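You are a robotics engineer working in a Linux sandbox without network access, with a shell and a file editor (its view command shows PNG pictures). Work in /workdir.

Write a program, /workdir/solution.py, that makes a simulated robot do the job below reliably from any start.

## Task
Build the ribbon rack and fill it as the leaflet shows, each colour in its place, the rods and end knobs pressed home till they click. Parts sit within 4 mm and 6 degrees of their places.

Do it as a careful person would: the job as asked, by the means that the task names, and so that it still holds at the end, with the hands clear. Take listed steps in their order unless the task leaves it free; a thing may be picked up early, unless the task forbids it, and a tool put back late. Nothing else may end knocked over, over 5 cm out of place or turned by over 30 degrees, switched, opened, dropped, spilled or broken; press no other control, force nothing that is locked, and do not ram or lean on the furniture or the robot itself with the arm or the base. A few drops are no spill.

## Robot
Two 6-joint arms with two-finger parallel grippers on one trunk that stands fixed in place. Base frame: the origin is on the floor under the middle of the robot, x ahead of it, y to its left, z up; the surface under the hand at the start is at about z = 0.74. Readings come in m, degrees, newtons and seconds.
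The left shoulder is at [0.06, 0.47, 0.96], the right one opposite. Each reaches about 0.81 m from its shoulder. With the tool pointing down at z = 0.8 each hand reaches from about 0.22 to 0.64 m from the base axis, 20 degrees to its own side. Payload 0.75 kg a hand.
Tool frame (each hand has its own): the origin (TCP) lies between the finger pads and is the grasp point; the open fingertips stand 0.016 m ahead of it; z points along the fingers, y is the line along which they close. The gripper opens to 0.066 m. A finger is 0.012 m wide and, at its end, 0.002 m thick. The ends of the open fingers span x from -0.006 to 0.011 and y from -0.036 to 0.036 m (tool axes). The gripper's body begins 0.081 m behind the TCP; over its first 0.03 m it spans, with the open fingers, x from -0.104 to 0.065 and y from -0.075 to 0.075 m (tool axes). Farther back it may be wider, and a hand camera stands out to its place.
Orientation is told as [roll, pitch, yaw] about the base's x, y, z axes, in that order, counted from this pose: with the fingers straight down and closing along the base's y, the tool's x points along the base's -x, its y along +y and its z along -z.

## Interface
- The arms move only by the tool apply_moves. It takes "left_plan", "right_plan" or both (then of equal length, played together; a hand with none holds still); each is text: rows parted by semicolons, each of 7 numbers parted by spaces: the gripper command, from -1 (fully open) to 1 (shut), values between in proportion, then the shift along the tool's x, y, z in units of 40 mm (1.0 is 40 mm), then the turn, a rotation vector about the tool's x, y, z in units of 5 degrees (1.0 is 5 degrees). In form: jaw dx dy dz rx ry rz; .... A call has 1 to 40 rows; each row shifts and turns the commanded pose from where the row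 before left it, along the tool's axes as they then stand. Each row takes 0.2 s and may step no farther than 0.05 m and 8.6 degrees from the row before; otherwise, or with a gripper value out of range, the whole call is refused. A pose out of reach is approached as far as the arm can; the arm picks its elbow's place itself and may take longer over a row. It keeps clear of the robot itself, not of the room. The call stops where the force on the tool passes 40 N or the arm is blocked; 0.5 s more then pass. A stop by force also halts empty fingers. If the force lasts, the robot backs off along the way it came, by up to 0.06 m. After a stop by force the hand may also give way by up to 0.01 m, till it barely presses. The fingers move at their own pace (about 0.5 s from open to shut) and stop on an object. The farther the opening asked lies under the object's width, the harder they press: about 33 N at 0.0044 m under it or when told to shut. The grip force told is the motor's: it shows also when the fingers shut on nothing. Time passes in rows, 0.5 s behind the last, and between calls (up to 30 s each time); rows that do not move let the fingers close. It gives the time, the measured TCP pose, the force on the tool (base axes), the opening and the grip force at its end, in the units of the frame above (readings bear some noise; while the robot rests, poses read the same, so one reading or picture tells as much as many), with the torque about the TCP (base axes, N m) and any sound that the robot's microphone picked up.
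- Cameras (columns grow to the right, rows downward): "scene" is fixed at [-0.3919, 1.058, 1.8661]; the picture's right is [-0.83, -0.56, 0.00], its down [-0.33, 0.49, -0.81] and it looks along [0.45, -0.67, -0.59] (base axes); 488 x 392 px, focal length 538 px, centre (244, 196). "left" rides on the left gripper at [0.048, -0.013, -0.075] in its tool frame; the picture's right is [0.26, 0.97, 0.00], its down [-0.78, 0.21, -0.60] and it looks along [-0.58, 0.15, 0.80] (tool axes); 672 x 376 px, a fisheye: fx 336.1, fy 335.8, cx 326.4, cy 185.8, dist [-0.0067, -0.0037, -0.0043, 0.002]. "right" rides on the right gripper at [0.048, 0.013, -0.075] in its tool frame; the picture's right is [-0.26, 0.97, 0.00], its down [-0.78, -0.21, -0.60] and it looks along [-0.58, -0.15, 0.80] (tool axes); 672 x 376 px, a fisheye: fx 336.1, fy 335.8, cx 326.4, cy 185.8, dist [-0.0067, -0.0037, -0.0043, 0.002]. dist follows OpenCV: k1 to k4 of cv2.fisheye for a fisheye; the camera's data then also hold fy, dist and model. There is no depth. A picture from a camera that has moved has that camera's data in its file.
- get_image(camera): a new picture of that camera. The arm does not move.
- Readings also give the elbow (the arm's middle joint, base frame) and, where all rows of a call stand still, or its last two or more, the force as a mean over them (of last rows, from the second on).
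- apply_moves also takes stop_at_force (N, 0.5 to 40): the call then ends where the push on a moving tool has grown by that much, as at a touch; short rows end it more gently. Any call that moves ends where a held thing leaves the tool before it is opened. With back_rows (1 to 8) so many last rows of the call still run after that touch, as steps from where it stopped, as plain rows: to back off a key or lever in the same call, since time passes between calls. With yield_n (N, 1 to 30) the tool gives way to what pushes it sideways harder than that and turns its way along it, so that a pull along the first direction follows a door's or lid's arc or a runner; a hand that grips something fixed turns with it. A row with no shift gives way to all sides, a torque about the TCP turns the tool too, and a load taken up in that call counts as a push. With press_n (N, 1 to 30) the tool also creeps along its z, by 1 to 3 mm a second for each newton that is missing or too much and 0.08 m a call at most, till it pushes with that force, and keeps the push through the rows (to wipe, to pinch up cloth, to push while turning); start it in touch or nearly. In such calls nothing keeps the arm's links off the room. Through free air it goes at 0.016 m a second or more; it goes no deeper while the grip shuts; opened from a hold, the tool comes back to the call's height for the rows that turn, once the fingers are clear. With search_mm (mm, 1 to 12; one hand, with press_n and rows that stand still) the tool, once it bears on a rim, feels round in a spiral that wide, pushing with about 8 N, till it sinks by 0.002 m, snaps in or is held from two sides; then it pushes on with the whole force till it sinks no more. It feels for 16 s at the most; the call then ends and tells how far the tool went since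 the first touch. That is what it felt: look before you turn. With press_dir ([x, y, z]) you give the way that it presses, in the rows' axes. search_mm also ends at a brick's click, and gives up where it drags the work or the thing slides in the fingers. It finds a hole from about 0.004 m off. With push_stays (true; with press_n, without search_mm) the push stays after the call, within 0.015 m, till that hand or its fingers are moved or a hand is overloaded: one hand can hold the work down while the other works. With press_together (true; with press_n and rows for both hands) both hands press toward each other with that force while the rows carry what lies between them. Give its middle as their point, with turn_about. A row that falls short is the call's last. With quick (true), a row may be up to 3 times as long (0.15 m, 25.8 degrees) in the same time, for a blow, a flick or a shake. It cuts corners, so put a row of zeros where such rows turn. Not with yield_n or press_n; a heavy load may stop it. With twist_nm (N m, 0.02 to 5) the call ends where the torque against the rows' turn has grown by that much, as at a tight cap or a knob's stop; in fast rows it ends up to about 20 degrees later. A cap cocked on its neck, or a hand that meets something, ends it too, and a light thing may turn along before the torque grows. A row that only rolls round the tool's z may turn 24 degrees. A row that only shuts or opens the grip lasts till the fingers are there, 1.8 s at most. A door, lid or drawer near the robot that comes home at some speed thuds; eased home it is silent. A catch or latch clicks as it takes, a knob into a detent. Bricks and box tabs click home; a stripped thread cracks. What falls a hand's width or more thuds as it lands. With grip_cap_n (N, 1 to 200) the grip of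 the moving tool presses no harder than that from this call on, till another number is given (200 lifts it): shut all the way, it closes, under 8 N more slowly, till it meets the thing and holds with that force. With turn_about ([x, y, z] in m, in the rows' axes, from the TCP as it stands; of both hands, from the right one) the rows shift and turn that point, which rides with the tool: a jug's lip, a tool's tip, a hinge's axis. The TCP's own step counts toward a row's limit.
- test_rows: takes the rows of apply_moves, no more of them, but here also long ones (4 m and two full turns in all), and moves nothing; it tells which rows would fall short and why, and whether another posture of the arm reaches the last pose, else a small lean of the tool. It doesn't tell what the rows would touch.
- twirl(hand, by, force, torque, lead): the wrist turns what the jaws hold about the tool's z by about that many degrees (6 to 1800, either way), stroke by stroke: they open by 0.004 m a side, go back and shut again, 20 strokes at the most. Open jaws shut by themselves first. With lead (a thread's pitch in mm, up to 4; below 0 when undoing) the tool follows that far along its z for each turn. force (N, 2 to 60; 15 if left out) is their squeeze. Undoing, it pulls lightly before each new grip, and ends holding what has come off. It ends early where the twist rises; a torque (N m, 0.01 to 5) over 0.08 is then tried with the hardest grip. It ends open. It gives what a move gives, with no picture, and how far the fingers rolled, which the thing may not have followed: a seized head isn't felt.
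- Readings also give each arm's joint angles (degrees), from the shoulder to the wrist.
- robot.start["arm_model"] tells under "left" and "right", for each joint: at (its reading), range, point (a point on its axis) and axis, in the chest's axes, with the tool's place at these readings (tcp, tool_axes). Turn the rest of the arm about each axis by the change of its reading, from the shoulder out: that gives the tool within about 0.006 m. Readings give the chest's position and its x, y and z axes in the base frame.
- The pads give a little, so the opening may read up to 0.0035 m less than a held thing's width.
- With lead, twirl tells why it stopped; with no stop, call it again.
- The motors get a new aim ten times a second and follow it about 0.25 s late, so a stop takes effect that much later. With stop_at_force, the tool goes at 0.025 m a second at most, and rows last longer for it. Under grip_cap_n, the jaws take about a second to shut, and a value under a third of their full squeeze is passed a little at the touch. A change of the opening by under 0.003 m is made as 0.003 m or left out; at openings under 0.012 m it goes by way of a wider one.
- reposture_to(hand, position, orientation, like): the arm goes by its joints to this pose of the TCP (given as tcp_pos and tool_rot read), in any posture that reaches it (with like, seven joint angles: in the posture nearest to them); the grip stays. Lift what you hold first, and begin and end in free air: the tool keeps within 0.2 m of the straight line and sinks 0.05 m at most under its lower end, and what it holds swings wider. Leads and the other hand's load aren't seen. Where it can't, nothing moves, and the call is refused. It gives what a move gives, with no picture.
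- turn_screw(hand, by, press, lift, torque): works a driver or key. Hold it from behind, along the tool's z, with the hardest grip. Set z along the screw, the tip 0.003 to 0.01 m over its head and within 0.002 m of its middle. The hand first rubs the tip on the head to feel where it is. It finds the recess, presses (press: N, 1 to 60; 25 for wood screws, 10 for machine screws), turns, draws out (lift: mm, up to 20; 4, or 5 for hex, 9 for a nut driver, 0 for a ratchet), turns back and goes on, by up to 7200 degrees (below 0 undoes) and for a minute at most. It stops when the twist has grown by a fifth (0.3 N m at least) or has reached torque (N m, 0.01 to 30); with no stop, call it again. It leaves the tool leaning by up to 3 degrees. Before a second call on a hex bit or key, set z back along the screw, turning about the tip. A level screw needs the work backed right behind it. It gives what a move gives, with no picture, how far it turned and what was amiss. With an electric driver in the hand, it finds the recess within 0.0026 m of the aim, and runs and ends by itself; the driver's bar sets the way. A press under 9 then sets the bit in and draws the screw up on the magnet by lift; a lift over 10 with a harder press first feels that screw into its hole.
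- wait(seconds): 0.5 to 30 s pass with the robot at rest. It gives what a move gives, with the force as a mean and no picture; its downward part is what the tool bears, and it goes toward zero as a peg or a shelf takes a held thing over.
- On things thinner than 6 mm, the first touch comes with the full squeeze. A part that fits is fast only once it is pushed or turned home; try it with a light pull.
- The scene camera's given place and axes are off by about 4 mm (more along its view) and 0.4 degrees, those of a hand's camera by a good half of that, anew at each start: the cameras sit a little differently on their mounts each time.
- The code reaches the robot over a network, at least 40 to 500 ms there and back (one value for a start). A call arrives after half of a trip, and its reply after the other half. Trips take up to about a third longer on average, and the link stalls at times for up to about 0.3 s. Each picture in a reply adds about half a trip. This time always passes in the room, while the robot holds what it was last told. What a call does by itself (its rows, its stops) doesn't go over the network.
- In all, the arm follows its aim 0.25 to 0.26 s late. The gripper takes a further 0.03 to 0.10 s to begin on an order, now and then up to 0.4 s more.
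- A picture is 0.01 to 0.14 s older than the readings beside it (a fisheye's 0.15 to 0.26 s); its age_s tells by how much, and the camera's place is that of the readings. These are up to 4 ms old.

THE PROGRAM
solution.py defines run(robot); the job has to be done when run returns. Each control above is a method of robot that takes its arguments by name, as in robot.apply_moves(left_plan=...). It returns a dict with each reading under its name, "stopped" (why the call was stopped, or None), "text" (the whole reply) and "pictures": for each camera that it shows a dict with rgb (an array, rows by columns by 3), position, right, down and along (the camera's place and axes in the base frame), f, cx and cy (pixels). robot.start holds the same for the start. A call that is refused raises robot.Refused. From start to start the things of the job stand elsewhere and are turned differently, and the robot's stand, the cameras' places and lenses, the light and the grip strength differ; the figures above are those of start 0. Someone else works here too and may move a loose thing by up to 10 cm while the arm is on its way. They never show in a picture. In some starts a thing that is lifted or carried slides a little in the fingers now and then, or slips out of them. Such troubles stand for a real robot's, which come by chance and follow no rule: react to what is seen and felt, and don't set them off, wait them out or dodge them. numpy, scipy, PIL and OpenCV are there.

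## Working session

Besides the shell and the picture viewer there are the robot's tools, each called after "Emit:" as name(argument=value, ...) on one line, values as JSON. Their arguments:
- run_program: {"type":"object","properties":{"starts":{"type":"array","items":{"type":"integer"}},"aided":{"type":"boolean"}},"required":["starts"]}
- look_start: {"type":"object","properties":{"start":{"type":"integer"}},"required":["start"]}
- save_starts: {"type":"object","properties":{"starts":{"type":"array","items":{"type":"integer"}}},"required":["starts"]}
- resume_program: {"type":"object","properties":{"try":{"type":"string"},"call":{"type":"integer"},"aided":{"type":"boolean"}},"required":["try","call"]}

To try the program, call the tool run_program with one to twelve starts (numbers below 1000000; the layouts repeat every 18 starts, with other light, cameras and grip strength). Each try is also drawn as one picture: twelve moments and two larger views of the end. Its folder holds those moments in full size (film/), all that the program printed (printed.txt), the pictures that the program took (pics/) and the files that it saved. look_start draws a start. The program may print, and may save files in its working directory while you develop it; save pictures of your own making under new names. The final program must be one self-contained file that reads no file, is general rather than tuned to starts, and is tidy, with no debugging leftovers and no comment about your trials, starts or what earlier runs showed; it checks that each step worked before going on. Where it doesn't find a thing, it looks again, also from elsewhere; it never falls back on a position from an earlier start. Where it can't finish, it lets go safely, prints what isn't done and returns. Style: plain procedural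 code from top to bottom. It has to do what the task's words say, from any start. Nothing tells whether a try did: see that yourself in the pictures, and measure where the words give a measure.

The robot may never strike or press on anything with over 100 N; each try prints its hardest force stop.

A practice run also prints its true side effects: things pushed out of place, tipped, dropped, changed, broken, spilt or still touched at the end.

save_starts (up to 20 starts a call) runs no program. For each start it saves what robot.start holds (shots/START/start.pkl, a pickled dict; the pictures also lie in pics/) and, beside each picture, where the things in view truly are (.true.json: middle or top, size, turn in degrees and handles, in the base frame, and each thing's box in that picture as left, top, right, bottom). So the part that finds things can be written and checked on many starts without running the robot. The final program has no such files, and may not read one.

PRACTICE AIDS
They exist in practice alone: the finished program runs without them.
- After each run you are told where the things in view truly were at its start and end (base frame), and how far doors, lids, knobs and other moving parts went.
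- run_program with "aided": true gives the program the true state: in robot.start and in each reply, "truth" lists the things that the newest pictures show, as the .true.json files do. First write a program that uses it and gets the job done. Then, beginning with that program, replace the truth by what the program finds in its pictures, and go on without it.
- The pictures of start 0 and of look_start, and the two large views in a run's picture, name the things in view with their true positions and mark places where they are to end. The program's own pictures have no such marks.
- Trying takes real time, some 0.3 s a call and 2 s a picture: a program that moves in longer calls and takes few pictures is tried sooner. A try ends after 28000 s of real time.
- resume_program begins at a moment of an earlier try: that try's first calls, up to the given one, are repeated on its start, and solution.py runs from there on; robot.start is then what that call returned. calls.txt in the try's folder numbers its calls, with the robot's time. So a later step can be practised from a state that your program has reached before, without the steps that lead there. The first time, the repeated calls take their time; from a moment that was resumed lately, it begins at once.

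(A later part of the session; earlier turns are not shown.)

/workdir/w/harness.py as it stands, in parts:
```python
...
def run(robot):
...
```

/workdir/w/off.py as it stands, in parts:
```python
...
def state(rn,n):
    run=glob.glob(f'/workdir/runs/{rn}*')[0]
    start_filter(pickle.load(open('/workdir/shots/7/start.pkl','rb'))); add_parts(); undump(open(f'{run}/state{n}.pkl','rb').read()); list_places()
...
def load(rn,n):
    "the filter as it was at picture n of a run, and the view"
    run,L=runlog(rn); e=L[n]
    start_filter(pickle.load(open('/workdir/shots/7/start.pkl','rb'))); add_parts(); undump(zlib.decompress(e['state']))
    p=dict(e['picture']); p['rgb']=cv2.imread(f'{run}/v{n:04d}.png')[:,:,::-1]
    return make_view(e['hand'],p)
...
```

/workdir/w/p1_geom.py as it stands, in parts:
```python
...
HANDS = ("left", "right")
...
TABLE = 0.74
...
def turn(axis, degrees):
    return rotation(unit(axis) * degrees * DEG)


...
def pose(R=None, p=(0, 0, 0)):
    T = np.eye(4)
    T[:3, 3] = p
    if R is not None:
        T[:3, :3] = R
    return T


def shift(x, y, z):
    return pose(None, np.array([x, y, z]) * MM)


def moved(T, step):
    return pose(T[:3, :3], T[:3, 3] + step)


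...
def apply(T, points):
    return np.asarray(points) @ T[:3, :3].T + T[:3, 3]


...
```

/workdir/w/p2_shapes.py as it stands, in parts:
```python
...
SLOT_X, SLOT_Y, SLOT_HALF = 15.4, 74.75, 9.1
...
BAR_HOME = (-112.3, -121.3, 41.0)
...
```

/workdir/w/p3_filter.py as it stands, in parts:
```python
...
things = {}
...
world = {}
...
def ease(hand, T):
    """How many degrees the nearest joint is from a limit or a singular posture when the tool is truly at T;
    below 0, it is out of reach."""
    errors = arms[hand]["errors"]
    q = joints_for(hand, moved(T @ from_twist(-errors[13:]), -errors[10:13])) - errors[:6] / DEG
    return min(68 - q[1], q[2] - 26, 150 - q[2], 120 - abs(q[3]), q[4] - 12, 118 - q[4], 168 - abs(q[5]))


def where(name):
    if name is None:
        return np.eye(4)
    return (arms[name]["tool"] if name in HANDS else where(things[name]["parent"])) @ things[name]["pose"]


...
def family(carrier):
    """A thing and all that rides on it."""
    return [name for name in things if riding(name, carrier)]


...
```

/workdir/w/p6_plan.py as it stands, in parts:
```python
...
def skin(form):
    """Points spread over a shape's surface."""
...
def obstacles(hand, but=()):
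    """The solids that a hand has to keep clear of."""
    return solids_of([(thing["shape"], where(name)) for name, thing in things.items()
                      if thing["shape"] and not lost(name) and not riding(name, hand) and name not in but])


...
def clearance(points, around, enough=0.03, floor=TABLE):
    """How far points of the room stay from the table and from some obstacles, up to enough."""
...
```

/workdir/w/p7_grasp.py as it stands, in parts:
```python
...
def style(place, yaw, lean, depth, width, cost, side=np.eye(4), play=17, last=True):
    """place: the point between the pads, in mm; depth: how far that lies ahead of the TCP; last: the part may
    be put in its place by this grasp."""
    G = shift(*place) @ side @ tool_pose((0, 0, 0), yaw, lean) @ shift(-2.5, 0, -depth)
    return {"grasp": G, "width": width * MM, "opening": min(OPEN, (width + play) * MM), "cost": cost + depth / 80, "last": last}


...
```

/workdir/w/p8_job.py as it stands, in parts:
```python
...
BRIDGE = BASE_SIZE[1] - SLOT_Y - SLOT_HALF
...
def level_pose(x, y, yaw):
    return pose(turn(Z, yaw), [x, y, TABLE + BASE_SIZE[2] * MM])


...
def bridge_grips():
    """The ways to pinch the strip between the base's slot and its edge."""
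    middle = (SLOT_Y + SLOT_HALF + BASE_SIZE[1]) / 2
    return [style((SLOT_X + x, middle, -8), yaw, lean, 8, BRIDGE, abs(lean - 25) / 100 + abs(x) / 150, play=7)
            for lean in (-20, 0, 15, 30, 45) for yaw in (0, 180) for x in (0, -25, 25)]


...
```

```bash
cd /workdir/w; cat p2_shapes.py | sed -n 1,194p; python3 lay.py | head -40
```

```text
# ---------------------------------------------------------------- shapes (given in mm)
# The rack's frame lies in the middle of the base's top: x along the slot toward the upright's tall end,
# y along the rods toward the upright. Every part has these axes when it is in its place.

OUTLINE, CREASE, HOLLOW = 0, 1, 2      # an edge shows only against the background, always, or as a dark hole's rim
FAINT = 3                              # an outline in front of something of the same colour


def edge_points(points, along, face_a, face_b, kind, spacing):
    count = len(points)
    index = np.arange(count) - count // 2
    rank = np.where(index == 0, 16, np.minimum(index & -index, 16))
    columns = [points * MM] + [np.broadcast_to(v, (count, 3)) for v in (along, face_a, face_b)]
    return np.column_stack(columns + [np.full(count, kind), rank * spacing * MM, np.zeros(count)])


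def straight_edge(a, b, face_a, face_b, kind, margin=2.0):
    length = np.linalg.norm(np.subtract(b, a))
    steps = np.arange(margin, length - margin + 0.01, 1.5)
    steps += (length - margin - steps[-1]) / 2
    along = unit(np.subtract(b, a))
    return edge_points(a + steps[:, None] * along, along, face_a, face_b, kind, 1.5)


def round_edge(centre, face, radius, kind):
    count = 16 if radius < 6 else 32 if radius < 15 else 96
    angles = np.arange(count)[:, None] * 2 * np.pi / count
    across = unit(np.cross(face, [0.3, 0.5, 0.8]))
    out = across * np.cos(angles) + np.cross(face, across) * np.sin(angles)
    wall = -out if kind == HOLLOW else out
    return edge_points(centre + radius * out, np.cross(face, out), face, wall, kind, 2 * np.pi * radius / count)


def prism(outline, axis, low, high, kinds=(OUTLINE, CREASE, OUTLINE), margin=2.0):
    """A convex outline drawn out along an axis. kinds: those of the low, high and side edges, or None."""
    outline = np.array(outline, float)
    runs = np.roll(outline, -1, 0) - outline
    normals = np.insert([unit([v, -u]) for u, v in runs], axis, 0, axis=1)
    up = np.eye(3)[axis]
    lows, highs = np.insert(outline, axis, low, axis=1), np.insert(outline, axis, high, axis=1)
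    edges = []
    for i, normal in enumerate(normals):
        j = (i + 1) % len(normals)
        for kind, a, b, face in zip(kinds, (lows[i], highs[i], lows[j]), (lows[j], highs[j], highs[j]),
                                    (-up, up, normals[j])):
            if kind is not None:
                edges.append(straight_edge(a, b, normal, face, kind, margin))
    corners = np.vstack([lows, highs]) * MM
    planes = np.vstack([normals, -up, up])
    return {"corners": corners, "planes": planes, "offsets": (corners @ planes.T).max(0), "edges": edges}


def block(xs, ys, zs, kinds=(None, None, None), margin=2.0):
    return prism([(xs[0], ys[0]), (xs[1], ys[0]), (xs[1], ys[1]), (xs[0], ys[1])], 2, *zs, kinds, margin)


def drum(centre, axis, low, high, radius, rims=(None, None), sides=True):
    """A cylinder. rims: the kinds of its low and high rims, or None."""
    centre = np.array(centre, float)
    ends = [centre + axis * low, centre + axis * high]
    edges = [round_edge(end, face, radius, kind) for end, face, kind in zip(ends, (-axis, axis), rims)
             if kind is not None]
    corners = np.vstack([round_edge(end, axis, radius, CREASE)[::1 if radius < 6 else 2 if radius < 15 else 4, :3]
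                         for end in ends])
    return {"corners": corners, "start": ends[0] * MM, "axis": axis, "length": (high - low) * MM,
            "radius": radius * MM, "sides": sides, "edges": edges}


def hull(corners):
    """The convex body round some corners."""
    corners = np.array(corners, float) * MM
    planes = np.unique(ConvexHull(corners).equations.round(6), axis=0)
    return {"corners": corners, "planes": planes[:, :3], "offsets": -planes[:, 3], "edges": []}


def shape(colour, solids, marks=(), rounding=0):
    """marks: edges that belong to no solid; rounding: the radius of the first solid's edges."""
    for solid in solids:
        solid["centre"] = (solid["corners"].min(0) + solid["corners"].max(0)) / 2
        solid["reach"] = np.linalg.norm(solid["corners"] - solid["centre"], axis=1).max() * 1.02
    for rows in solids[0]["edges"]:
        rows[:, 14] = rounding * MM
    edges = [rows for solid in solids for rows in solid["edges"]] + list(marks)
    return {"colour": colour, "solids": solids, "edges": np.vstack(edges + [np.zeros((0, 15))])}


SLOT_X, SLOT_Y, SLOT_HALF = 15.4, 74.75, 9.1
BASE_SIZE, FEET = (120, 110, 28), 2.5
BAR_X, BAR_Y, BAR_LEGS = -105.0, -9.9, 50.0
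BAR_SHOULDER, BAR_FOOT = 21.0, 33.0
UPRIGHT_HALF, TENON = 8.85, 22.3
ROD_HOLES = [(-72.0, 42.0), (0.0, 76.9), (72.0, 111.7)]
ROD_ENDS = [111.0, 92.7, 74.3]
PEG, COLLAR, TIP = 12.0, 7.5, 9.8
SPOOL_WIDTH, SPOOL_RADIUS = 18.0, 28.0
KNOB_HALF, KNOB_RADIUS = 9.0, 12.95


def base_shape():
    x, y, height = BASE_SIZE
    rim = np.array([(-45.9, 64.7, 0), (74.0, 64.7, 0), (74.0, 84.6, 0), (-45.9, 84.6, 0)])
    marks = [straight_edge(rim[i], rim[(i + 1) % 4], Z, wall, HOLLOW) for i, wall in enumerate((Y, -X, -Y, X))]
    marks += [round_edge([BAR_X, BAR_Y + s * BAR_LEGS, -0.5], Z, 3.2, HOLLOW) for s in (-1, 1)]
    return shape("beech", [block((-x, x), (-y, y), (FEET - height, 0), (OUTLINE, CREASE, None), 6)], marks)


def upright_shape():
    plate = prism([(-99.7, 0), (99.7, 0), (99.7, 141.2), (50.7, 141.2), (-99.7, 69.6)], 1, -UPRIGHT_HALF, UPRIGHT_HALF,
                  (CREASE, CREASE, OUTLINE))
    plate["edges"] = [rows[(rows[:, 2] > 0) | (abs(rows[:, 0]) > 61 * MM)] for rows in plate["edges"]]
    tenon = block((-59.8, 59.8), (-UPRIGHT_HALF, UPRIGHT_HALF), (-TENON, 0), (OUTLINE, None, OUTLINE))
    holes = [round_edge([x, -UPRIGHT_HALF, z], -Y, 5.0, HOLLOW) for x, z in ROD_HOLES]
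    return shape("walnut", [plate, tenon], holes)


def rod_shape(end):
    return shape("beech", [drum((0, 0, 0), Y, 0, PEG, 5.0, (None, OUTLINE)),
                           drum((0, 0, 0), Y, -COLLAR, 0, 10.95, (CREASE, CREASE)),
                           drum((0, 0, 0), Y, TIP - end, -COLLAR, 6.0, (OUTLINE, None)),
                           drum((0, 0, 0), Y, -end, TIP - end, 3.95, (CREASE, None))])


def knob_shape():
    return shape("walnut", [drum((0, 0, 0), Y, -KNOB_HALF, KNOB_HALF, KNOB_RADIUS, (OUTLINE, OUTLINE))],
                 [round_edge([0, KNOB_HALF, 0], Y, 4.15, HOLLOW)], 2.1)


def spool_shape(colour):
    half = SPOOL_WIDTH / 2
    return shape(colour, [drum((0, 0, 0), Y, -half, half, SPOOL_RADIUS, (CREASE, CREASE), False)],
                 [round_edge([0, s * half, 0], s * Y, 7.9, HOLLOW) for s in (-1, 1)])


def bar_shape():
    beam = block((-6.9, 6.9), (-63.8, 63.8), (-7.1, 7.1), (OUTLINE, OUTLINE, OUTLINE), 3)
    legs = [drum((0, s * BAR_LEGS, 0), Z, -BAR_SHOULDER, -7, 5.9, (OUTLINE, None)) for s in (-1, 1)]
    pegs = [drum((0, s * BAR_LEGS, 0), Z, 0.5 - BAR_FOOT, -BAR_SHOULDER, 2.9, (OUTLINE, None)) for s in (-1, 1)]
    return shape("walnut", [beam] + legs + pegs, rounding=2.8)


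ROD_HOMES = [(119.7 - 52.1 * k, -66.3, 22.3) for k in range(3)]
KNOB_HOMES = [(-45.3, -75.9 - 55.2 * k, 19.4) for k in range(3)]
BAR_HOME = (-112.3, -121.3, 41.0)


def mat_shape():
    cradles = [block((x - 10.5, x + 10.5), (y - s - 3.5, y - s + 3.5), (6, 20))
               for (x, y, _), end in zip(ROD_HOMES, ROD_ENDS) for s in (17, end - 19)]
    cradles += [block((x - 14, x + 14), (y - 7, y + 7), (6, 10)) for x, y, _ in KNOB_HOMES]
    cradles += [block((-56, 56), (y - 5, y + 5), (6, 24.5)) for y in (-15.5, 15.5)] + [block((-127, -99), (-184, -58), (6, 18.5))]
    return shape("felt", [block((-150, 150), (-221.5, 28.5), (0, 6), (None, OUTLINE, None), 4)] + cradles)


def tray_shape():
    rails = [block((x + s * 23 - 3.5, x + s * 23 + 3.5), (-112, 112), (6, 13)) for x in (-98, 0, 98) for s in (-1, 1)]
    return shape("plywood", [block((-150, 150), (-120, 120), (1.1, 6), (OUTLINE, OUTLINE, None), 4)] + rails)


def stand_shape():
    """The room that the leaflet's stand takes, from the middle between the mat and the tray."""
    return shape(None, [hull([(x, y, z) for x, z in ((165, 0), (400, 0), (400, 330), (350, 330)) for y in (-250, 250)])])


def slab_shape():
    """The slab on which the robot's arms stand."""
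    return shape(None, [block((-250, 185), (-600, 600), (770, 831))])


FINGER_OUTLINE = [[(9.5, 0, 15.7), (-1.4, 0, 15.7), (-11.7, 2.9, -12), (-23.3, 6.1, -45)],
                  [(8.4, 2.4, 15.5), (13.1, 12.5, -8), (18.6, 24.1, -35)]]
FINGER_BODY = [[(9.5, 0, 15.7), (-1.4, 0, 15.7), (8.4, 2.4, 15.7), (-1, 2.4, 15.7), (13.1, 12.5, -8), (-10, 12.5, -8),
                (19.5, 25, -37), (-21, 25, -37), (19.5, 5, -37), (-21, 5, -37)],
               [(x, y, z) for x, z in ((19.5, -37), (26.5, -43), (28, -52), (22, -85), (-25, -85), (-31, -50),
                                       (-21, -37)) for y in (5.5, 28)]]


def finger_shape(side, outlined):
    """A finger with its inner face at y = 0; outlined: with the edges that the hand's own camera sees."""
    mirror = np.array([1, side, 1])
    marks = []
    for line in FINGER_OUTLINE if outlined else []:
        line = np.array(line) * mirror
        for a, b in zip(line, line[1:]):
            out = np.cross(b - a, a - [48, 0, -75])
            out = unit(out) * np.sign(out @ (a - mirror * [5, 6, -10]))
            marks.append(straight_edge(a, b, out, out, CREASE))
    return shape("finger", [hull(np.array(corners) * mirror) for corners in FINGER_BODY], marks)


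def hand_shape():
    return shape("finger", [block((-40, 30), (-75, 75), (-125, -81)), block((-110, -30), (-24, 24), (-135, -81)),
                            block((25, 65), (-25, 25), (-100, -72)), drum((0, 0, 0), Z, -230, -125, 36, sides=False)])
0 base [0.453, -0.111] yaw -13.0 slotL/R 0.66 0.60 up [0.458, 0.303] -3.0 tray [ 0.444 -0.392] 12 -3.0 bar ([0.335, 0.163, 0.766], -132.0, 0)
1 base [0.507, -0.037] yaw -10.0 slotL/R 0.64 0.69 up [0.481, 0.385] -4.0 tray [ 0.478 -0.32 ] 12 -7.0 bar ([0.362, 0.272, 0.768], -94.0, 0)
2 base [0.438, -0.009] yaw -170.0 slotL/R 0.67 0.54 up [0.466, 0.37] 0.0 tray [ 0.445 -0.337] 12 8.0 bar ([0.314, 0.312, 0.753], 86.0, 108)
3 base [0.427, -0.083] yaw 66.0 slotL/R 0.59 0.53 up [0.451, 0.335] -1.0 tray [ 0.44  -0.403] 12 4.0 bar ([0.331, 0.253, 0.766], -55.0, 0)
4 base [0.475, -0.083] yaw -1.0 slotL/R 0.64 0.63 up [0.516, 0.37] 0.0 tray [ 0.484 -0.351] 12 -8.0 bar ([0.355, 0.213, 0.763], -75.0, 4)
5 base [0.389, -0.001] yaw -79.0 slotL/R 0.62 0.62 up [0.416, 0.42] 0.0 tray [ 0.419 -0.314] 12 3.0 bar ([0.261, 0.222, 0.763], 72.0, 3)
6 base [0.434, -0.023] yaw -13.0 slotL/R 0.59 0.66 up [0.448, 0.394] 3.0 tray [ 0.458 -0.312] 12 -2.0 bar ([0.316, 0.391, 0.763], -79.0, 3)
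7 base [0.439, -0.089] yaw -2.0 slotL/R 0.63 0.60 up [0.447, 0.315] -3.0 tray [ 0.437 -0.414] 12 -1.0 bar ([0.329, 0.202, 0.768], -93.0, 0)
8 base [0.461, -0.036] yaw 17.0 slotL/R 0.58 0.64 up [0.457, 0.393] -12.0 tray [ 0.452 -0.352] 12 5.0 bar ([0.303, 0.325, 0.763], 54.0, 109)
9 base [0.471, -0.061] yaw 2.0 slotL/R 0.62 0.64 up [0.467, 0.356] -2.0 tray [ 0.457 -0.34 ] 12 5.0 bar ([0.332, 0.169, 0.76], 118.0, 0)
10 base [0.477, -0.037] yaw 24.0 slotL/R 0.59 0.65 up [0.51, 0.387] 0.0 tray [ 0.483 -0.364] 12 -3.0 bar ([0.382, 0.332, 0.766], -95.0, 0)
11 base [0.464, -0.067] yaw -8.0 slotL/R 0.63 0.64 up [0.456, 0.379] 1.0 tray [ 0.474 -0.335] 12 0.0 bar ([0.329, 0.199, 0.763], -39.0, 4)
12 base [0.463, -0.024] yaw -172.0 slotL/R 0.70 0.54 up [0.417, 0.391] 1.0 tray [ 0.424 -0.318] 12 -1.0 bar ([0.308, 0.268, 0.768], -89.0, 0)
13 base [0.49, 0.012] yaw 24.0 slotL/R 0.56 0.69 up [0.52, 0.423] -3.0 tray [ 0.488 -0.301] 12 -2.0 bar ([0.403, 0.308, 0.768], -93.0, 0)
14 base [0.49, 0.028] yaw 6.0 slotL/R 0.57 0.72 up [0.453, 0.46] 4.0 tray [ 0.428 -0.258] 12 -2.0 bar ([0.341, 0.269, 0.764], 58.0, 5)
15 base [0.428, -0.127] yaw 1.0 slotL/R 0.65 0.57 up [0.434, 0.275] 11.0 tray [ 0.449 -0.43 ] 12 -8.0 bar ([0.33, 0.059, 0.76], 141.0, 0)
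16 base [0.402, -0.153] yaw -174.0 slotL/R 0.78 0.41 up [0.405, 0.249] 3.0 tray [ 0.402 -0.456] 12 4.0 bar ([0.3, 0.123, 0.768], -87.0, 0)
17 base [0.392, -0.192] yaw -86.0 slotL/R 0.79 0.49 up [0.402, 0.241] -3.0 tray [ 0.4   -0.504] 12 -4.0 bar ([0.283, 0.128, 0.768], -93.0, 0)
```

```bash
cd /workdir/w; cat lay.py; cat > t62.py <<'E'
from off import *
import subprocess,re
state('037_start329',21)
L=[]
for l in subprocess.run(['python3','lay.py'],capture_output=True,text=True).stdout.split('\n'):
    if l:
        v=[float(x) for x in re.findall(r'-?\d+\.?\d*',l)]; L.append(v)
rng=np.random.default_rng(0)
def setup(v):
    n,bx,by,byaw,_,_,ux,uy,uyaw,tx,ty,_,tyaw=v[:13]
    things['mat']['pose']=pose(turn(Z,uyaw),[ux,uy,TABLE]); things['tray']['pose']=pose(turn(Z,tyaw),[tx,ty,TABLE])
    world["middle"] = (apply(where("mat"), -0.0965 * Y) + where("tray")[:3, 3]) / 2
    things['stand']['pose']=pose(None,world['middle']); things['bar']['pose']=where('mat')@shift(*BAR_HOME)
    return bx,by,byaw
if __name__=='__main__':
  for v in L:
    bx,by,byaw=setup(v); out=[]
    around=obstacles('base',family('left')+family('right')); pts=skin(things['base']['shape'])
    for dx,dy in [(dx,dy) for dx in np.arange(-0.1,0.101,0.02) for dy in np.arange(-0.1,0.101,0.02) if np.hypot(dx,dy)<=0.101]:
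        B=level_pose(bx+dx,by+dy,byaw); things['base']['pose']=B
        if clearance(apply(moved(B,Z*0.002),pts),around,0.02,0)<-0.01: continue
        e=max(min(ease(h,B@w['grasp']@shift(0,0,-b)) for b in (0,30)) for h in HANDS for w in bridge_grips())
        G2=[style((SLOT_X + x, 97, -8), yaw, lean, 8, BRIDGE,0)['grasp'] for lean in (55,65) for yaw in (0,180) for x in (0,-25,25,-35,35)]
        e2=max(min(ease(h,B@G@shift(0,0,-b)) for b in (0,30)) for h in HANDS for G in G2)
        out.append((e,e2,dx,dy))
    out.sort(); print(int(v[0]),len(out),'bad',sum(o[0]<=9 for o in out),[np.round(o,2).tolist() for o in out[:3]])
E
python3 t62.py
```

```text
import json,glob,numpy as np
def layout(s):
    T={}
    sp={}
    for f in glob.glob(f'/workdir/shots/{s}/pics/*.true.json'):
        t=json.load(open(f)); t=t if isinstance(t,list) else t['things']
        for o in t:
            if 'spool' in o['name']: sp[tuple(o['centre'])]=o
            else: T[o['name']]=o
    return T,list(sp.values())
if __name__=='__main__':
  import cv2
  ims=[]
  for s in range(18):
    T,sp=layout(s); b=T['rack base']; u=T['rack upright']; g=T.get('guide bar')
    c=np.array([o['centre'] for o in sp]); yaw=b['yaw']+90; a=np.radians(yaw); R=np.array([[np.cos(a),-np.sin(a)],[np.sin(a),np.cos(a)]])
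    slot=b['centre'][:2]+R@[.0143,.075]
    print(s,'base',b['centre'][:2],'yaw',(yaw+180)%360-180,'slotL/R %.2f %.2f'%(np.hypot(*(slot-[.06,.47])),np.hypot(*(slot-[.06,-.47]))),'up',u['centre'][:2],u['yaw'],'tray',c.mean(0)[:2].round(3),len(sp),sp[0]['yaw'],'bar',g and (g['centre'],g['yaw'],g['tilt']))
    im=np.full((330,520,3),255,np.uint8); P=lambda p:(np.stack([(0.55-p[...,1])*430,(0.75-p[...,0])*430],-1)).astype(np.int32)
    def rect(c,yaw,xs,ys,col):
        a=np.radians(yaw); R=np.array([[np.cos(a),-np.sin(a)],[np.sin(a),np.cos(a)]])
        cv2.polylines(im,[P(np.array([[xs[0],ys[0]],[xs[1],ys[0]],[xs[1],ys[1]],[xs[0],ys[1]]])@R.T+c[:2])],True,col,1)
    rect(b['centre'],yaw,(-.12,.12),(-.11,.11),(0,120,200)); rect(b['centre'],yaw,(-.046,.074),(.066,.084),(0,0,0))
    rect(u['centre'],u['yaw'],(-.15,.15),(-.2215,.0285),(0,150,0)); rect(u['centre'],u['yaw'],(-.1,.1),(-.009,.009),(0,0,0))
    rect(c.mean(0),(sp[0]['yaw']+45)%90-45,(-.15,.15),(-.12,.12),(100,0,100))
    if g: rect(g['centre'],g['yaw'],(-.064,.064),(-.007,.007),(0,0,255))
    for y in(.47,-.47): cv2.circle(im,tuple(P(np.array([.06,y]))),int(.59*430),(200,200,200),1)
    cv2.putText(im,str(s),(5,20),0,0.7,(0,0,0),2); ims.append(im[:270])
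  from mont import mont
  mont(ims,'/workdir/w/a.png',4,0.9)
0 64 bad 2 [[6.86, 8.14, 0.04, -0.02], [7.98, 6.79, 0.04, -0.04], [9.16, 9.87, 0.02, -0.02]]
1 55 bad 4 [[4.55, 6.28, 0.02, -0.08], [5.68, 5.11, 0.0, -0.1], [7.27, 8.31, 0.0, -0.08]]
2 73 bad 0 [[16.51, 16.14, 0.06, 0.08], [18.18, 17.46, 0.04, 0.08], [18.5, 17.42, 0.0, 0.1]]
3 73 bad 0 [[18.76, 13.24, 0.06, 0.04], [20.38, 14.77, 0.06, 0.06], [20.96, 15.67, 0.04, 0.04]]
4 80 bad 10 [[0.73, 2.47, 0.08, -0.02], [2.77, 4.05, 0.08, -0.04], [4.03, 4.88, 0.06, -0.02]]
5 80 bad 10 [[-3.26, 0.99, 0.08, -0.06], [1.02, 3.7, 0.08, -0.04], [1.29, 2.09, 0.06, -0.08]]
6 73 bad 0 [[11.58, 12.14, 0.06, -0.08], [13.58, 13.71, 0.04, -0.08], [14.05, 13.79, 0.0, -0.1]]
7 73 bad 1 [[7.78, 7.78, 0.06, -0.02], [9.89, 9.42, 0.04, -0.02], [10.68, 10.15, 0.06, -0.04]]
8 55 bad 0 [[13.82, 12.29, 0.02, -0.02], [14.96, 14.96, 0.02, -0.04], [16.14, 13.57, 0.0, -0.02]]
9 64 bad 1 [[7.06, 7.36, 0.04, -0.04], [9.35, 9.14, 0.02, -0.04], [10.25, 9.67, 0.04, -0.02]]
10 64 bad 0 [[10.98, 10.76, 0.04, 0.0], [12.54, 13.49, 0.04, -0.02], [13.73, 12.3, 0.02, 0.0]]
11 64 bad 2 [[5.62, 6.37, 0.04, -0.06], [8.11, 8.21, 0.02, -0.06], [9.06, 9.6, 0.04, -0.04]]
12 46 bad 0 [[18.26, 17.25, 0.0, 0.1], [20.74, 19.49, 0.0, 0.08], [22.38, 20.53, -0.02, 0.08]]
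13 64 bad 0 [[9.74, 11.24, 0.04, -0.06], [10.77, 8.27, 0.04, -0.04], [11.82, 12.84, 0.02, -0.06]]
14 46 bad 0 [[12.66, 11.07, 0.0, -0.1], [15.97, 13.85, 0.0, -0.08], [18.03, 15.13, -0.02, -0.08]]
15 80 bad 1 [[7.84, 7.93, 0.08, 0.02], [9.85, 9.38, 0.08, 0.04], [10.06, 9.67, 0.06, 0.02]]
16 73 bad 0 [[28.11, -0.01, 0.06, 0.06], [28.12, 4.61, 0.06, 0.08], [28.63, 5.95, 0.04, 0.08]]
17 73 bad 0 [[10.36, 7.57, 0.06, 0.08], [12.15, 8.56, 0.06, 0.06], [13.69, 9.38, 0.06, 0.04]]
```

```bash
cd /workdir/w; python3 -c "
import pickle
s=pickle.load(open('/workdir/shots/7/start.pkl','rb'))
for j in s['arm_model']['left']['joints'] if isinstance(s['arm_model']['left'],dict) and 'joints' in s['arm_model']['left'] else [s['arm_model']['left']]: print(j)
"; cat p5_move.py; sed -n 60,148p p1_geom.py
```

```text
{'at': [55.59, 35.48, 0.0, 45.73, 0.04, 99.75, 55.44], 'range': [[-175.0, 175.0], [-104.0, 70.0], [0.0, 0.0], [2.0, 178.0], [-175.0, 175.0], [-105.0, 126.0], [-175.0, 175.0]], 'point': [[0.06, 0.47, -0.048], [0.06, 0.47, 0.0], [0.06, 0.47, 0.0], [0.1858, 0.2863, 0.2097], [0.2975, 0.1233, 0.2403], [0.3534, 0.0417, 0.2555], [0.3523, 0.0432, 0.1508]], 'axis': [[0.0, 0.0, -1.0], [0.825, 0.5651, 0.0], [0.0, 0.0, 0.0], [0.825, 0.5651, 0.0], [-0.5585, 0.8153, -0.1527], [0.8251, 0.5651, -0.0006], [0.0101, -0.0136, 0.9999]], 'slides': [False, False, False, False, False, False, False], 'tcp': [0.3514, 0.0445, 0.0558], 'tool_axes': [[-1.0, 0.0018, 0.0093], [0.0019, 0.9999, 0.0136], [-0.0093, 0.0136, -0.9999]]}


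# ---------------------------------------------------------------- moving
# A joint rests short of its command: it sags under the arm's weight, and friction holds it within a band.
# A second filter follows the commanded pose, the sags and the bands, and the commands lead by that lag.

LAG = np.array([-2.6, -1.5, -1.0, -1.0, 0.15, 1.04, 0.43, 0.16, 0.21, 0.13])     # four sags a metre, six bands
LAG_SPREAD = np.array([0.35, 0.5, 2.0, 2.0, 0.03, 0.12, 0.07, 0.04, 0.04, 0.04])
AIM_NOISE = spread(0.55, 0.15)
STIFFNESS = np.array([2.8, 4.2, 4.0, 1.15, 2.7, 0.23])                           # N m a degree
OPEN = 66 * MM


class Trouble(Exception):
    """A step has not worked."""


def start_arms(robot):
    start_filter(robot.start)
    world.update(robot=robot, reply=robot.start)
    for hand, arm in arms.items():
        arm.update(opening=OPEN, ways=np.zeros(6), lag=LAG, weight=0, push=np.zeros(6), sighted=False,
                   lag_cov=np.diag(np.r_[np.zeros(6), LAG_SPREAD] ** 2))
        reset_aim(hand, resting_aim(hand), 0.7)


def joint_twists(hand, q):
    """The tool's twist in the room for a degree of each joint."""
    _, points, axes = links(hand, q)
    return np.column_stack([np.cross(points, axes), axes]).T * DEG


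def lag_slopes(hand, q, ways):
    T, points, axes = links(hand, q)
    lever = np.einsum("ij,ij->i", np.cross(Z, T[:3, 3] - T[:3, 2] * 0.1 - points), axes)
    return np.hstack([np.diag(lever)[:, 1:5], np.diag(ways * [1, 0.2 + 1.8 * lever[1], 1, 1, 1, 1])])


def lag(hand, q, ways):
    """By how many degrees the commands lie ahead of the joints."""
    arm = arms[hand]
    T = links(hand, q)[0]
    force = arm["push"][:3] + Z * arm["weight"]
    wrench = np.r_[force, np.cross(T[:3, 3], force) + arm["push"][3:]]
    return lag_slopes(hand, q, ways) @ arm["lag"] + wrench @ joint_twists(hand, q) / DEG / STIFFNESS


def push_with(hand, force=(0, 0, 0), point=(0, 0, 0), torque=(0, 0, 0)):
    """From now on the commands lead by as much as a hand needs for a force at a point of the room and a torque."""
    arms[hand]["push"] = np.r_[force, np.cross(point - where(hand)[:3, 3], force) + torque]


def resting_aim(hand):
    """The command that keeps an arm where it is."""
    q = joints_for(hand, arms[hand]["read"])
    return links(hand, q + lag(hand, q, np.zeros(6)))[0]


def reset_aim(hand, T, share):
    """Takes T for the commanded pose, give or take a share of the bands and sags."""
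    arm = arms[hand]
    q = joints_for(hand, T)
    A = joint_twists(hand, q) * share * (arm["lag"][4:] + 0.4)
    arm.update(aim=T, lag_cov=block_diag(A @ A.T, arm["lag_cov"][6:, 6:]))


def learn_lag(hand, before):
    """Corrects the lags by the joints that have clearly moved the way they were led."""
    arm = arms[hand]
    q = joints_for(hand, arm["read"])
    ahead = joints_for(hand, arm["aim"]) - q - lag(hand, q, np.zeros(6))
    beyond = abs(ahead) > lag(hand, q, np.ones(6)) - lag(hand, q, np.zeros(6)) + 0.2
    led = (arm["ways"] != 0) & ((abs(q - before) > 0.4) | arm["far"])
    arm["ways"], led = np.where(beyond & ~led, np.sign(ahead), arm["ways"]), led | beyond
    if not led.any():
        return
    to_joints = np.linalg.inv(joint_twists(hand, q))
    A = np.hstack([-to_joints, lag_slopes(hand, q, arm["ways"])])[led]
    noise = to_joints @ adjoint(arm["read"])
    noise = (noise @ AIM_NOISE @ noise.T + np.eye(6) * 0.06 ** 2)[np.ix_(led, led)]
    cov = arm["lag_cov"] + np.diag(np.r_[np.zeros(6), LAG_SPREAD * 0.06] ** 2)
    A0 = adjoint(arm["read"])
    cov[:6, :6] += A0 @ spread(0.1, 0.02) @ A0.T
    miss = (joints_for(hand, arm["aim"]) - q - lag(hand, q, arm["ways"]))[led]
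    if miss @ np.linalg.solve(A @ cov @ A.T + noise, miss) > 30:
        cov[:6, :6] += A0 @ spread(2, 0.4) @ A0.T
    gain = cov @ A.T @ np.linalg.inv(A @ cov @ A.T + noise)
    change = gain @ miss
    arm.update(aim=from_twist(change[:6]) @ arm["aim"], lag=arm["lag"] + change[6:], lag_cov=cov - gain @ A @ cov)


def reading_for(hand, T):
    """What the readings say when the tool is truly at T."""
    distance, angle = apart(where(hand), T)
    T = T @ from_twist(-to_twist(things[hand]["pose"]) * np.exp(-(distance + angle * 0.003) / 0.06))
    read = T
    for _ in range(3):
        read = read @ inverse(true_tool(hand, read)[0]) @ T
    return read


def line(A, B, step=30, twist=5):
    """Poses on the straight way from A to B, one for each row; step in mm, twist in degrees."""
    distance, angle = apart(A, B)
    count = int(max(distance / (step * MM), angle / twist)) + 1
    return [blend(A, B, (k + 1) / count) for k in range(count)]


def sweep(hand, A, B):
    """Poses on the way from A to B by the joints."""
    a, b = joints_for(hand, A), joints_for(hand, B)
    poses = [links(hand, a + (b - a) * part)[0] for part in np.linspace(0, 1, 7)]
    distance, angle = np.sum([apart(P, Q) for P, Q in zip(poses, poses[1:])], axis=0)
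    count = int(max(distance / 0.04, angle / 7.5)) + 1
    return [links(hand, a + (b - a) * (k + 1) / count)[0] for k in range(count - 1)] + [B]


def rows_for(hand, path, opening):
    """The rows that take the tool along a path of true poses."""
    arm, rows = arms[hand], []
    reached, ways, run = joints_for(hand, arm["read"]), np.zeros(6), np.zeros(6)
    for T in path:
        q = joints_for(hand, reading_for(hand, T))
        step = np.where(abs(q - reached) > 0.05, q - reached, 0)
        run = np.where(step * run < 0, step, run + step)
        ways, reached = np.sign(run), reached + step
        for aim in line(arm["aim"], links(hand, q + lag(hand, q, ways))[0], 49, 8.4):
            rows.append(np.r_[1 - 2 * opening / OPEN, to_twist(inverse(arm["aim"]) @ aim) / np.repeat([0.04, 5 * DEG], 3)])
            arm["aim"] = aim
    arm.update(ways=np.where(abs(run) > 0.5, ways, 0), far=abs(run) > 2)
    return rows


def held_by(hand):
    return next((name for name, thing in things.items() if thing["parent"] == hand and not name.startswith(hand)), None)


def listen(reply):
    sounds = " ".join(line for line in reply["text"].split("\n") if line.startswith("heard"))
    world["clicked"] = world.get("clicked") or "snap" in sounds or "click" in sounds
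    return reply


def take_reply(reply):
    world["reply"] = listen(reply)
    for hand in HANDS:
        note_pose(hand, read_pose(reply, hand))
        note_gap(hand, reply[hand + "_finger_gap"])


def drive(paths, openings=None, rest=2, free=True, **options):
    """Takes the hands along their paths of true poses. free: they are not meant to touch anything."""
    plans, before = {}, {hand: joints_for(hand, arms[hand]["read"]) for hand in paths}
    for hand, path in paths.items():
        arms[hand]["opening"] = (openings or {}).get(hand, arms[hand]["opening"])
        plans[hand] = rows_for(hand, path, arms[hand]["opening"])
    count = max(len(rows) for rows in plans.values()) + rest
    for hand, rows in plans.items():
        rows += [np.r_[1 - 2 * arms[hand]["opening"] / OPEN, np.zeros(6)]] * (count - len(rows))
    for first in range(0, count, 40):
        texts = {hand + "_plan": "; ".join(" ".join(f"{value:.6f}" for value in row) for row in rows[first:first + 40])
                 for hand, rows in plans.items()}
        take_reply(world["robot"].apply_moves(**texts, **options))
        stopped, cut_short = world["reply"]["stopped"], any("out of reach" in key for key in world["reply"])
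        for hand in HANDS:
            if stopped:
                reset_aim(hand, arms[hand]["read"], 0.7)
            elif cut_short and hand in paths:
                reset_aim(hand, resting_aim(hand), 4)
            name = held_by(hand)
            if name and arms[hand]["gap"] < 5 * MM:
                things[name].update(parent=None, pose=where(name), lost=True)
                arms[hand]["weight"] = 0
                raise Trouble(f"the {name} has slipped from the fingers")
        if stopped:
            raise Trouble(f"a move was stopped: {stopped}")
        if cut_short:
            return
    for hand in paths:
        if free:
            learn_lag(hand, before[hand])


def move(hand, T, step=30, **options):
    drive({hand: line(where(hand), T, step, min(5, step / 2))}, **options)


def grip(hand, opening, rest=3):
    drive({hand: []}, {hand: opening}, rest)


def snap(hand):
    view = make_view(hand, listen(world["robot"].get_image(camera=hand))["pictures"][hand])
    if not arms[hand]["sighted"]:
        arms[hand]["sighted"] = find_eye(view) > 0.9
    return view


def look(hand, sought=()):
    return follow([snap(hand)], sought)


def tool_pose(p, yaw=0, pitch=0):
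    """A pose with the fingers down, then swung forward by pitch and turned by yaw."""
    return pose(turn(Z, yaw) @ turn(Y, -pitch) @ DOWN, p)
    return pose(None, np.array([x, y, z]) * MM)


def moved(T, step):
    return pose(T[:3, :3], T[:3, 3] + step)


def inverse(T):
    return pose(T[:3, :3].T, -T[:3, :3].T @ T[:3, 3])


def apply(T, points):
    return np.asarray(points) @ T[:3, :3].T + T[:3, 3]


def from_twist(twist):
    return pose(rotation(twist[3:]), twist[:3])


def to_twist(T):
    return np.r_[T[:3, 3], rotation_vector(T[:3, :3])]


def adjoint(T):
    A = np.zeros((6, 6))
    A[:3, :3] = A[3:, 3:] = T[:3, :3]
    A[:3, 3:] = skew(T[:3, 3]) @ T[:3, :3]
    return A


def blend(A, B, part):
    R = A[:3, :3] @ rotation(rotation_vector(A[:3, :3].T @ B[:3, :3]) * part)
    return pose(R, A[:3, 3] + (B[:3, 3] - A[:3, 3]) * part)


def apart(A, B):
    """Distance and angle between two poses."""
    twist = to_twist(inverse(A) @ B)
    return np.linalg.norm(twist[:3]), np.linalg.norm(twist[3:]) / DEG


def heading(T):
    return np.arctan2(T[1, 0], T[0, 0]) / DEG


def wrap(degrees):
    return (degrees + 180) % 360 - 180


# ---------------------------------------------------------------- the arms' kinematics

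SIDE = {"left": -1, "right": 1}
UPPER_ARM, FOREARM, HAND_LENGTH, ARM_BEND = 0.3059, 0.3, 0.1997, 78.77
FLANGE = np.array([[0, 0, 1.0], [0, 1, 0], [-1, 0, 0]])
DOWN = np.diag([-1.0, 1, -1])


def shoulder(hand):
    return np.array([0.06, -0.47 * SIDE[hand], 0.96])


def links(hand, q):
    """The tool's pose, and a point and the axis of each joint."""
    s = SIDE[hand]
    waist = turn(Z, s * q[0])
    elbow = shoulder(hand) + waist @ turn(Y, q[1] - ARM_BEND) @ X * UPPER_ARM
    forearm = waist @ turn(Y, q[1] + q[2] - 90)
    wrist = elbow + forearm[:, 0] * FOREARM
    rolled = forearm @ turn(X, s * q[3])
    R = rolled @ turn(Y, q[4]) @ turn(X, s * q[5]) @ FLANGE
    points = np.array([shoulder(hand), shoulder(hand), elbow, wrist, wrist, wrist])
    axes = np.array([s * Z, waist[:, 1], waist[:, 1], s * forearm[:, 0], rolled[:, 1], s * R[:, 2]])
    return pose(R, wrist + R[:, 2] * HAND_LENGTH), points, axes


def joints_for(hand, T):
    """The joint angles for a tool pose, with the elbow up and the wrist bent down."""
    s = SIDE[hand]
    wrist = T[:3, 3] - T[:3, 2] * HAND_LENGTH - shoulder(hand)
    rise = np.arcsin(wrist[2] / np.linalg.norm(wrist)) / DEG
    d = np.clip(np.linalg.norm(wrist), 0.05, UPPER_ARM + FOREARM - 1e-5)
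    upper = np.arccos((UPPER_ARM ** 2 + d * d - FOREARM ** 2) / (2 * UPPER_ARM * d)) / DEG
    lower = np.arccos((FOREARM ** 2 + d * d - UPPER_ARM ** 2) / (2 * FOREARM * d)) / DEG
    waist = np.arctan2(wrist[1], wrist[0]) / DEG
    lift = ARM_BEND - rise - upper
    bend = 90 - lift - rise + lower
    M = (turn(Z, waist) @ turn(Y, lift + bend - 90)).T @ T[:3, :3] @ FLANGE.T
    return np.array([s * waist, lift, bend, s * np.arctan2(M[1, 0], -M[2, 0]) / DEG,
                     np.arccos(np.clip(M[0, 0], -1, 1)) / DEG, s * np.arctan2(M[0, 1], M[0, 2]) / DEG])
```

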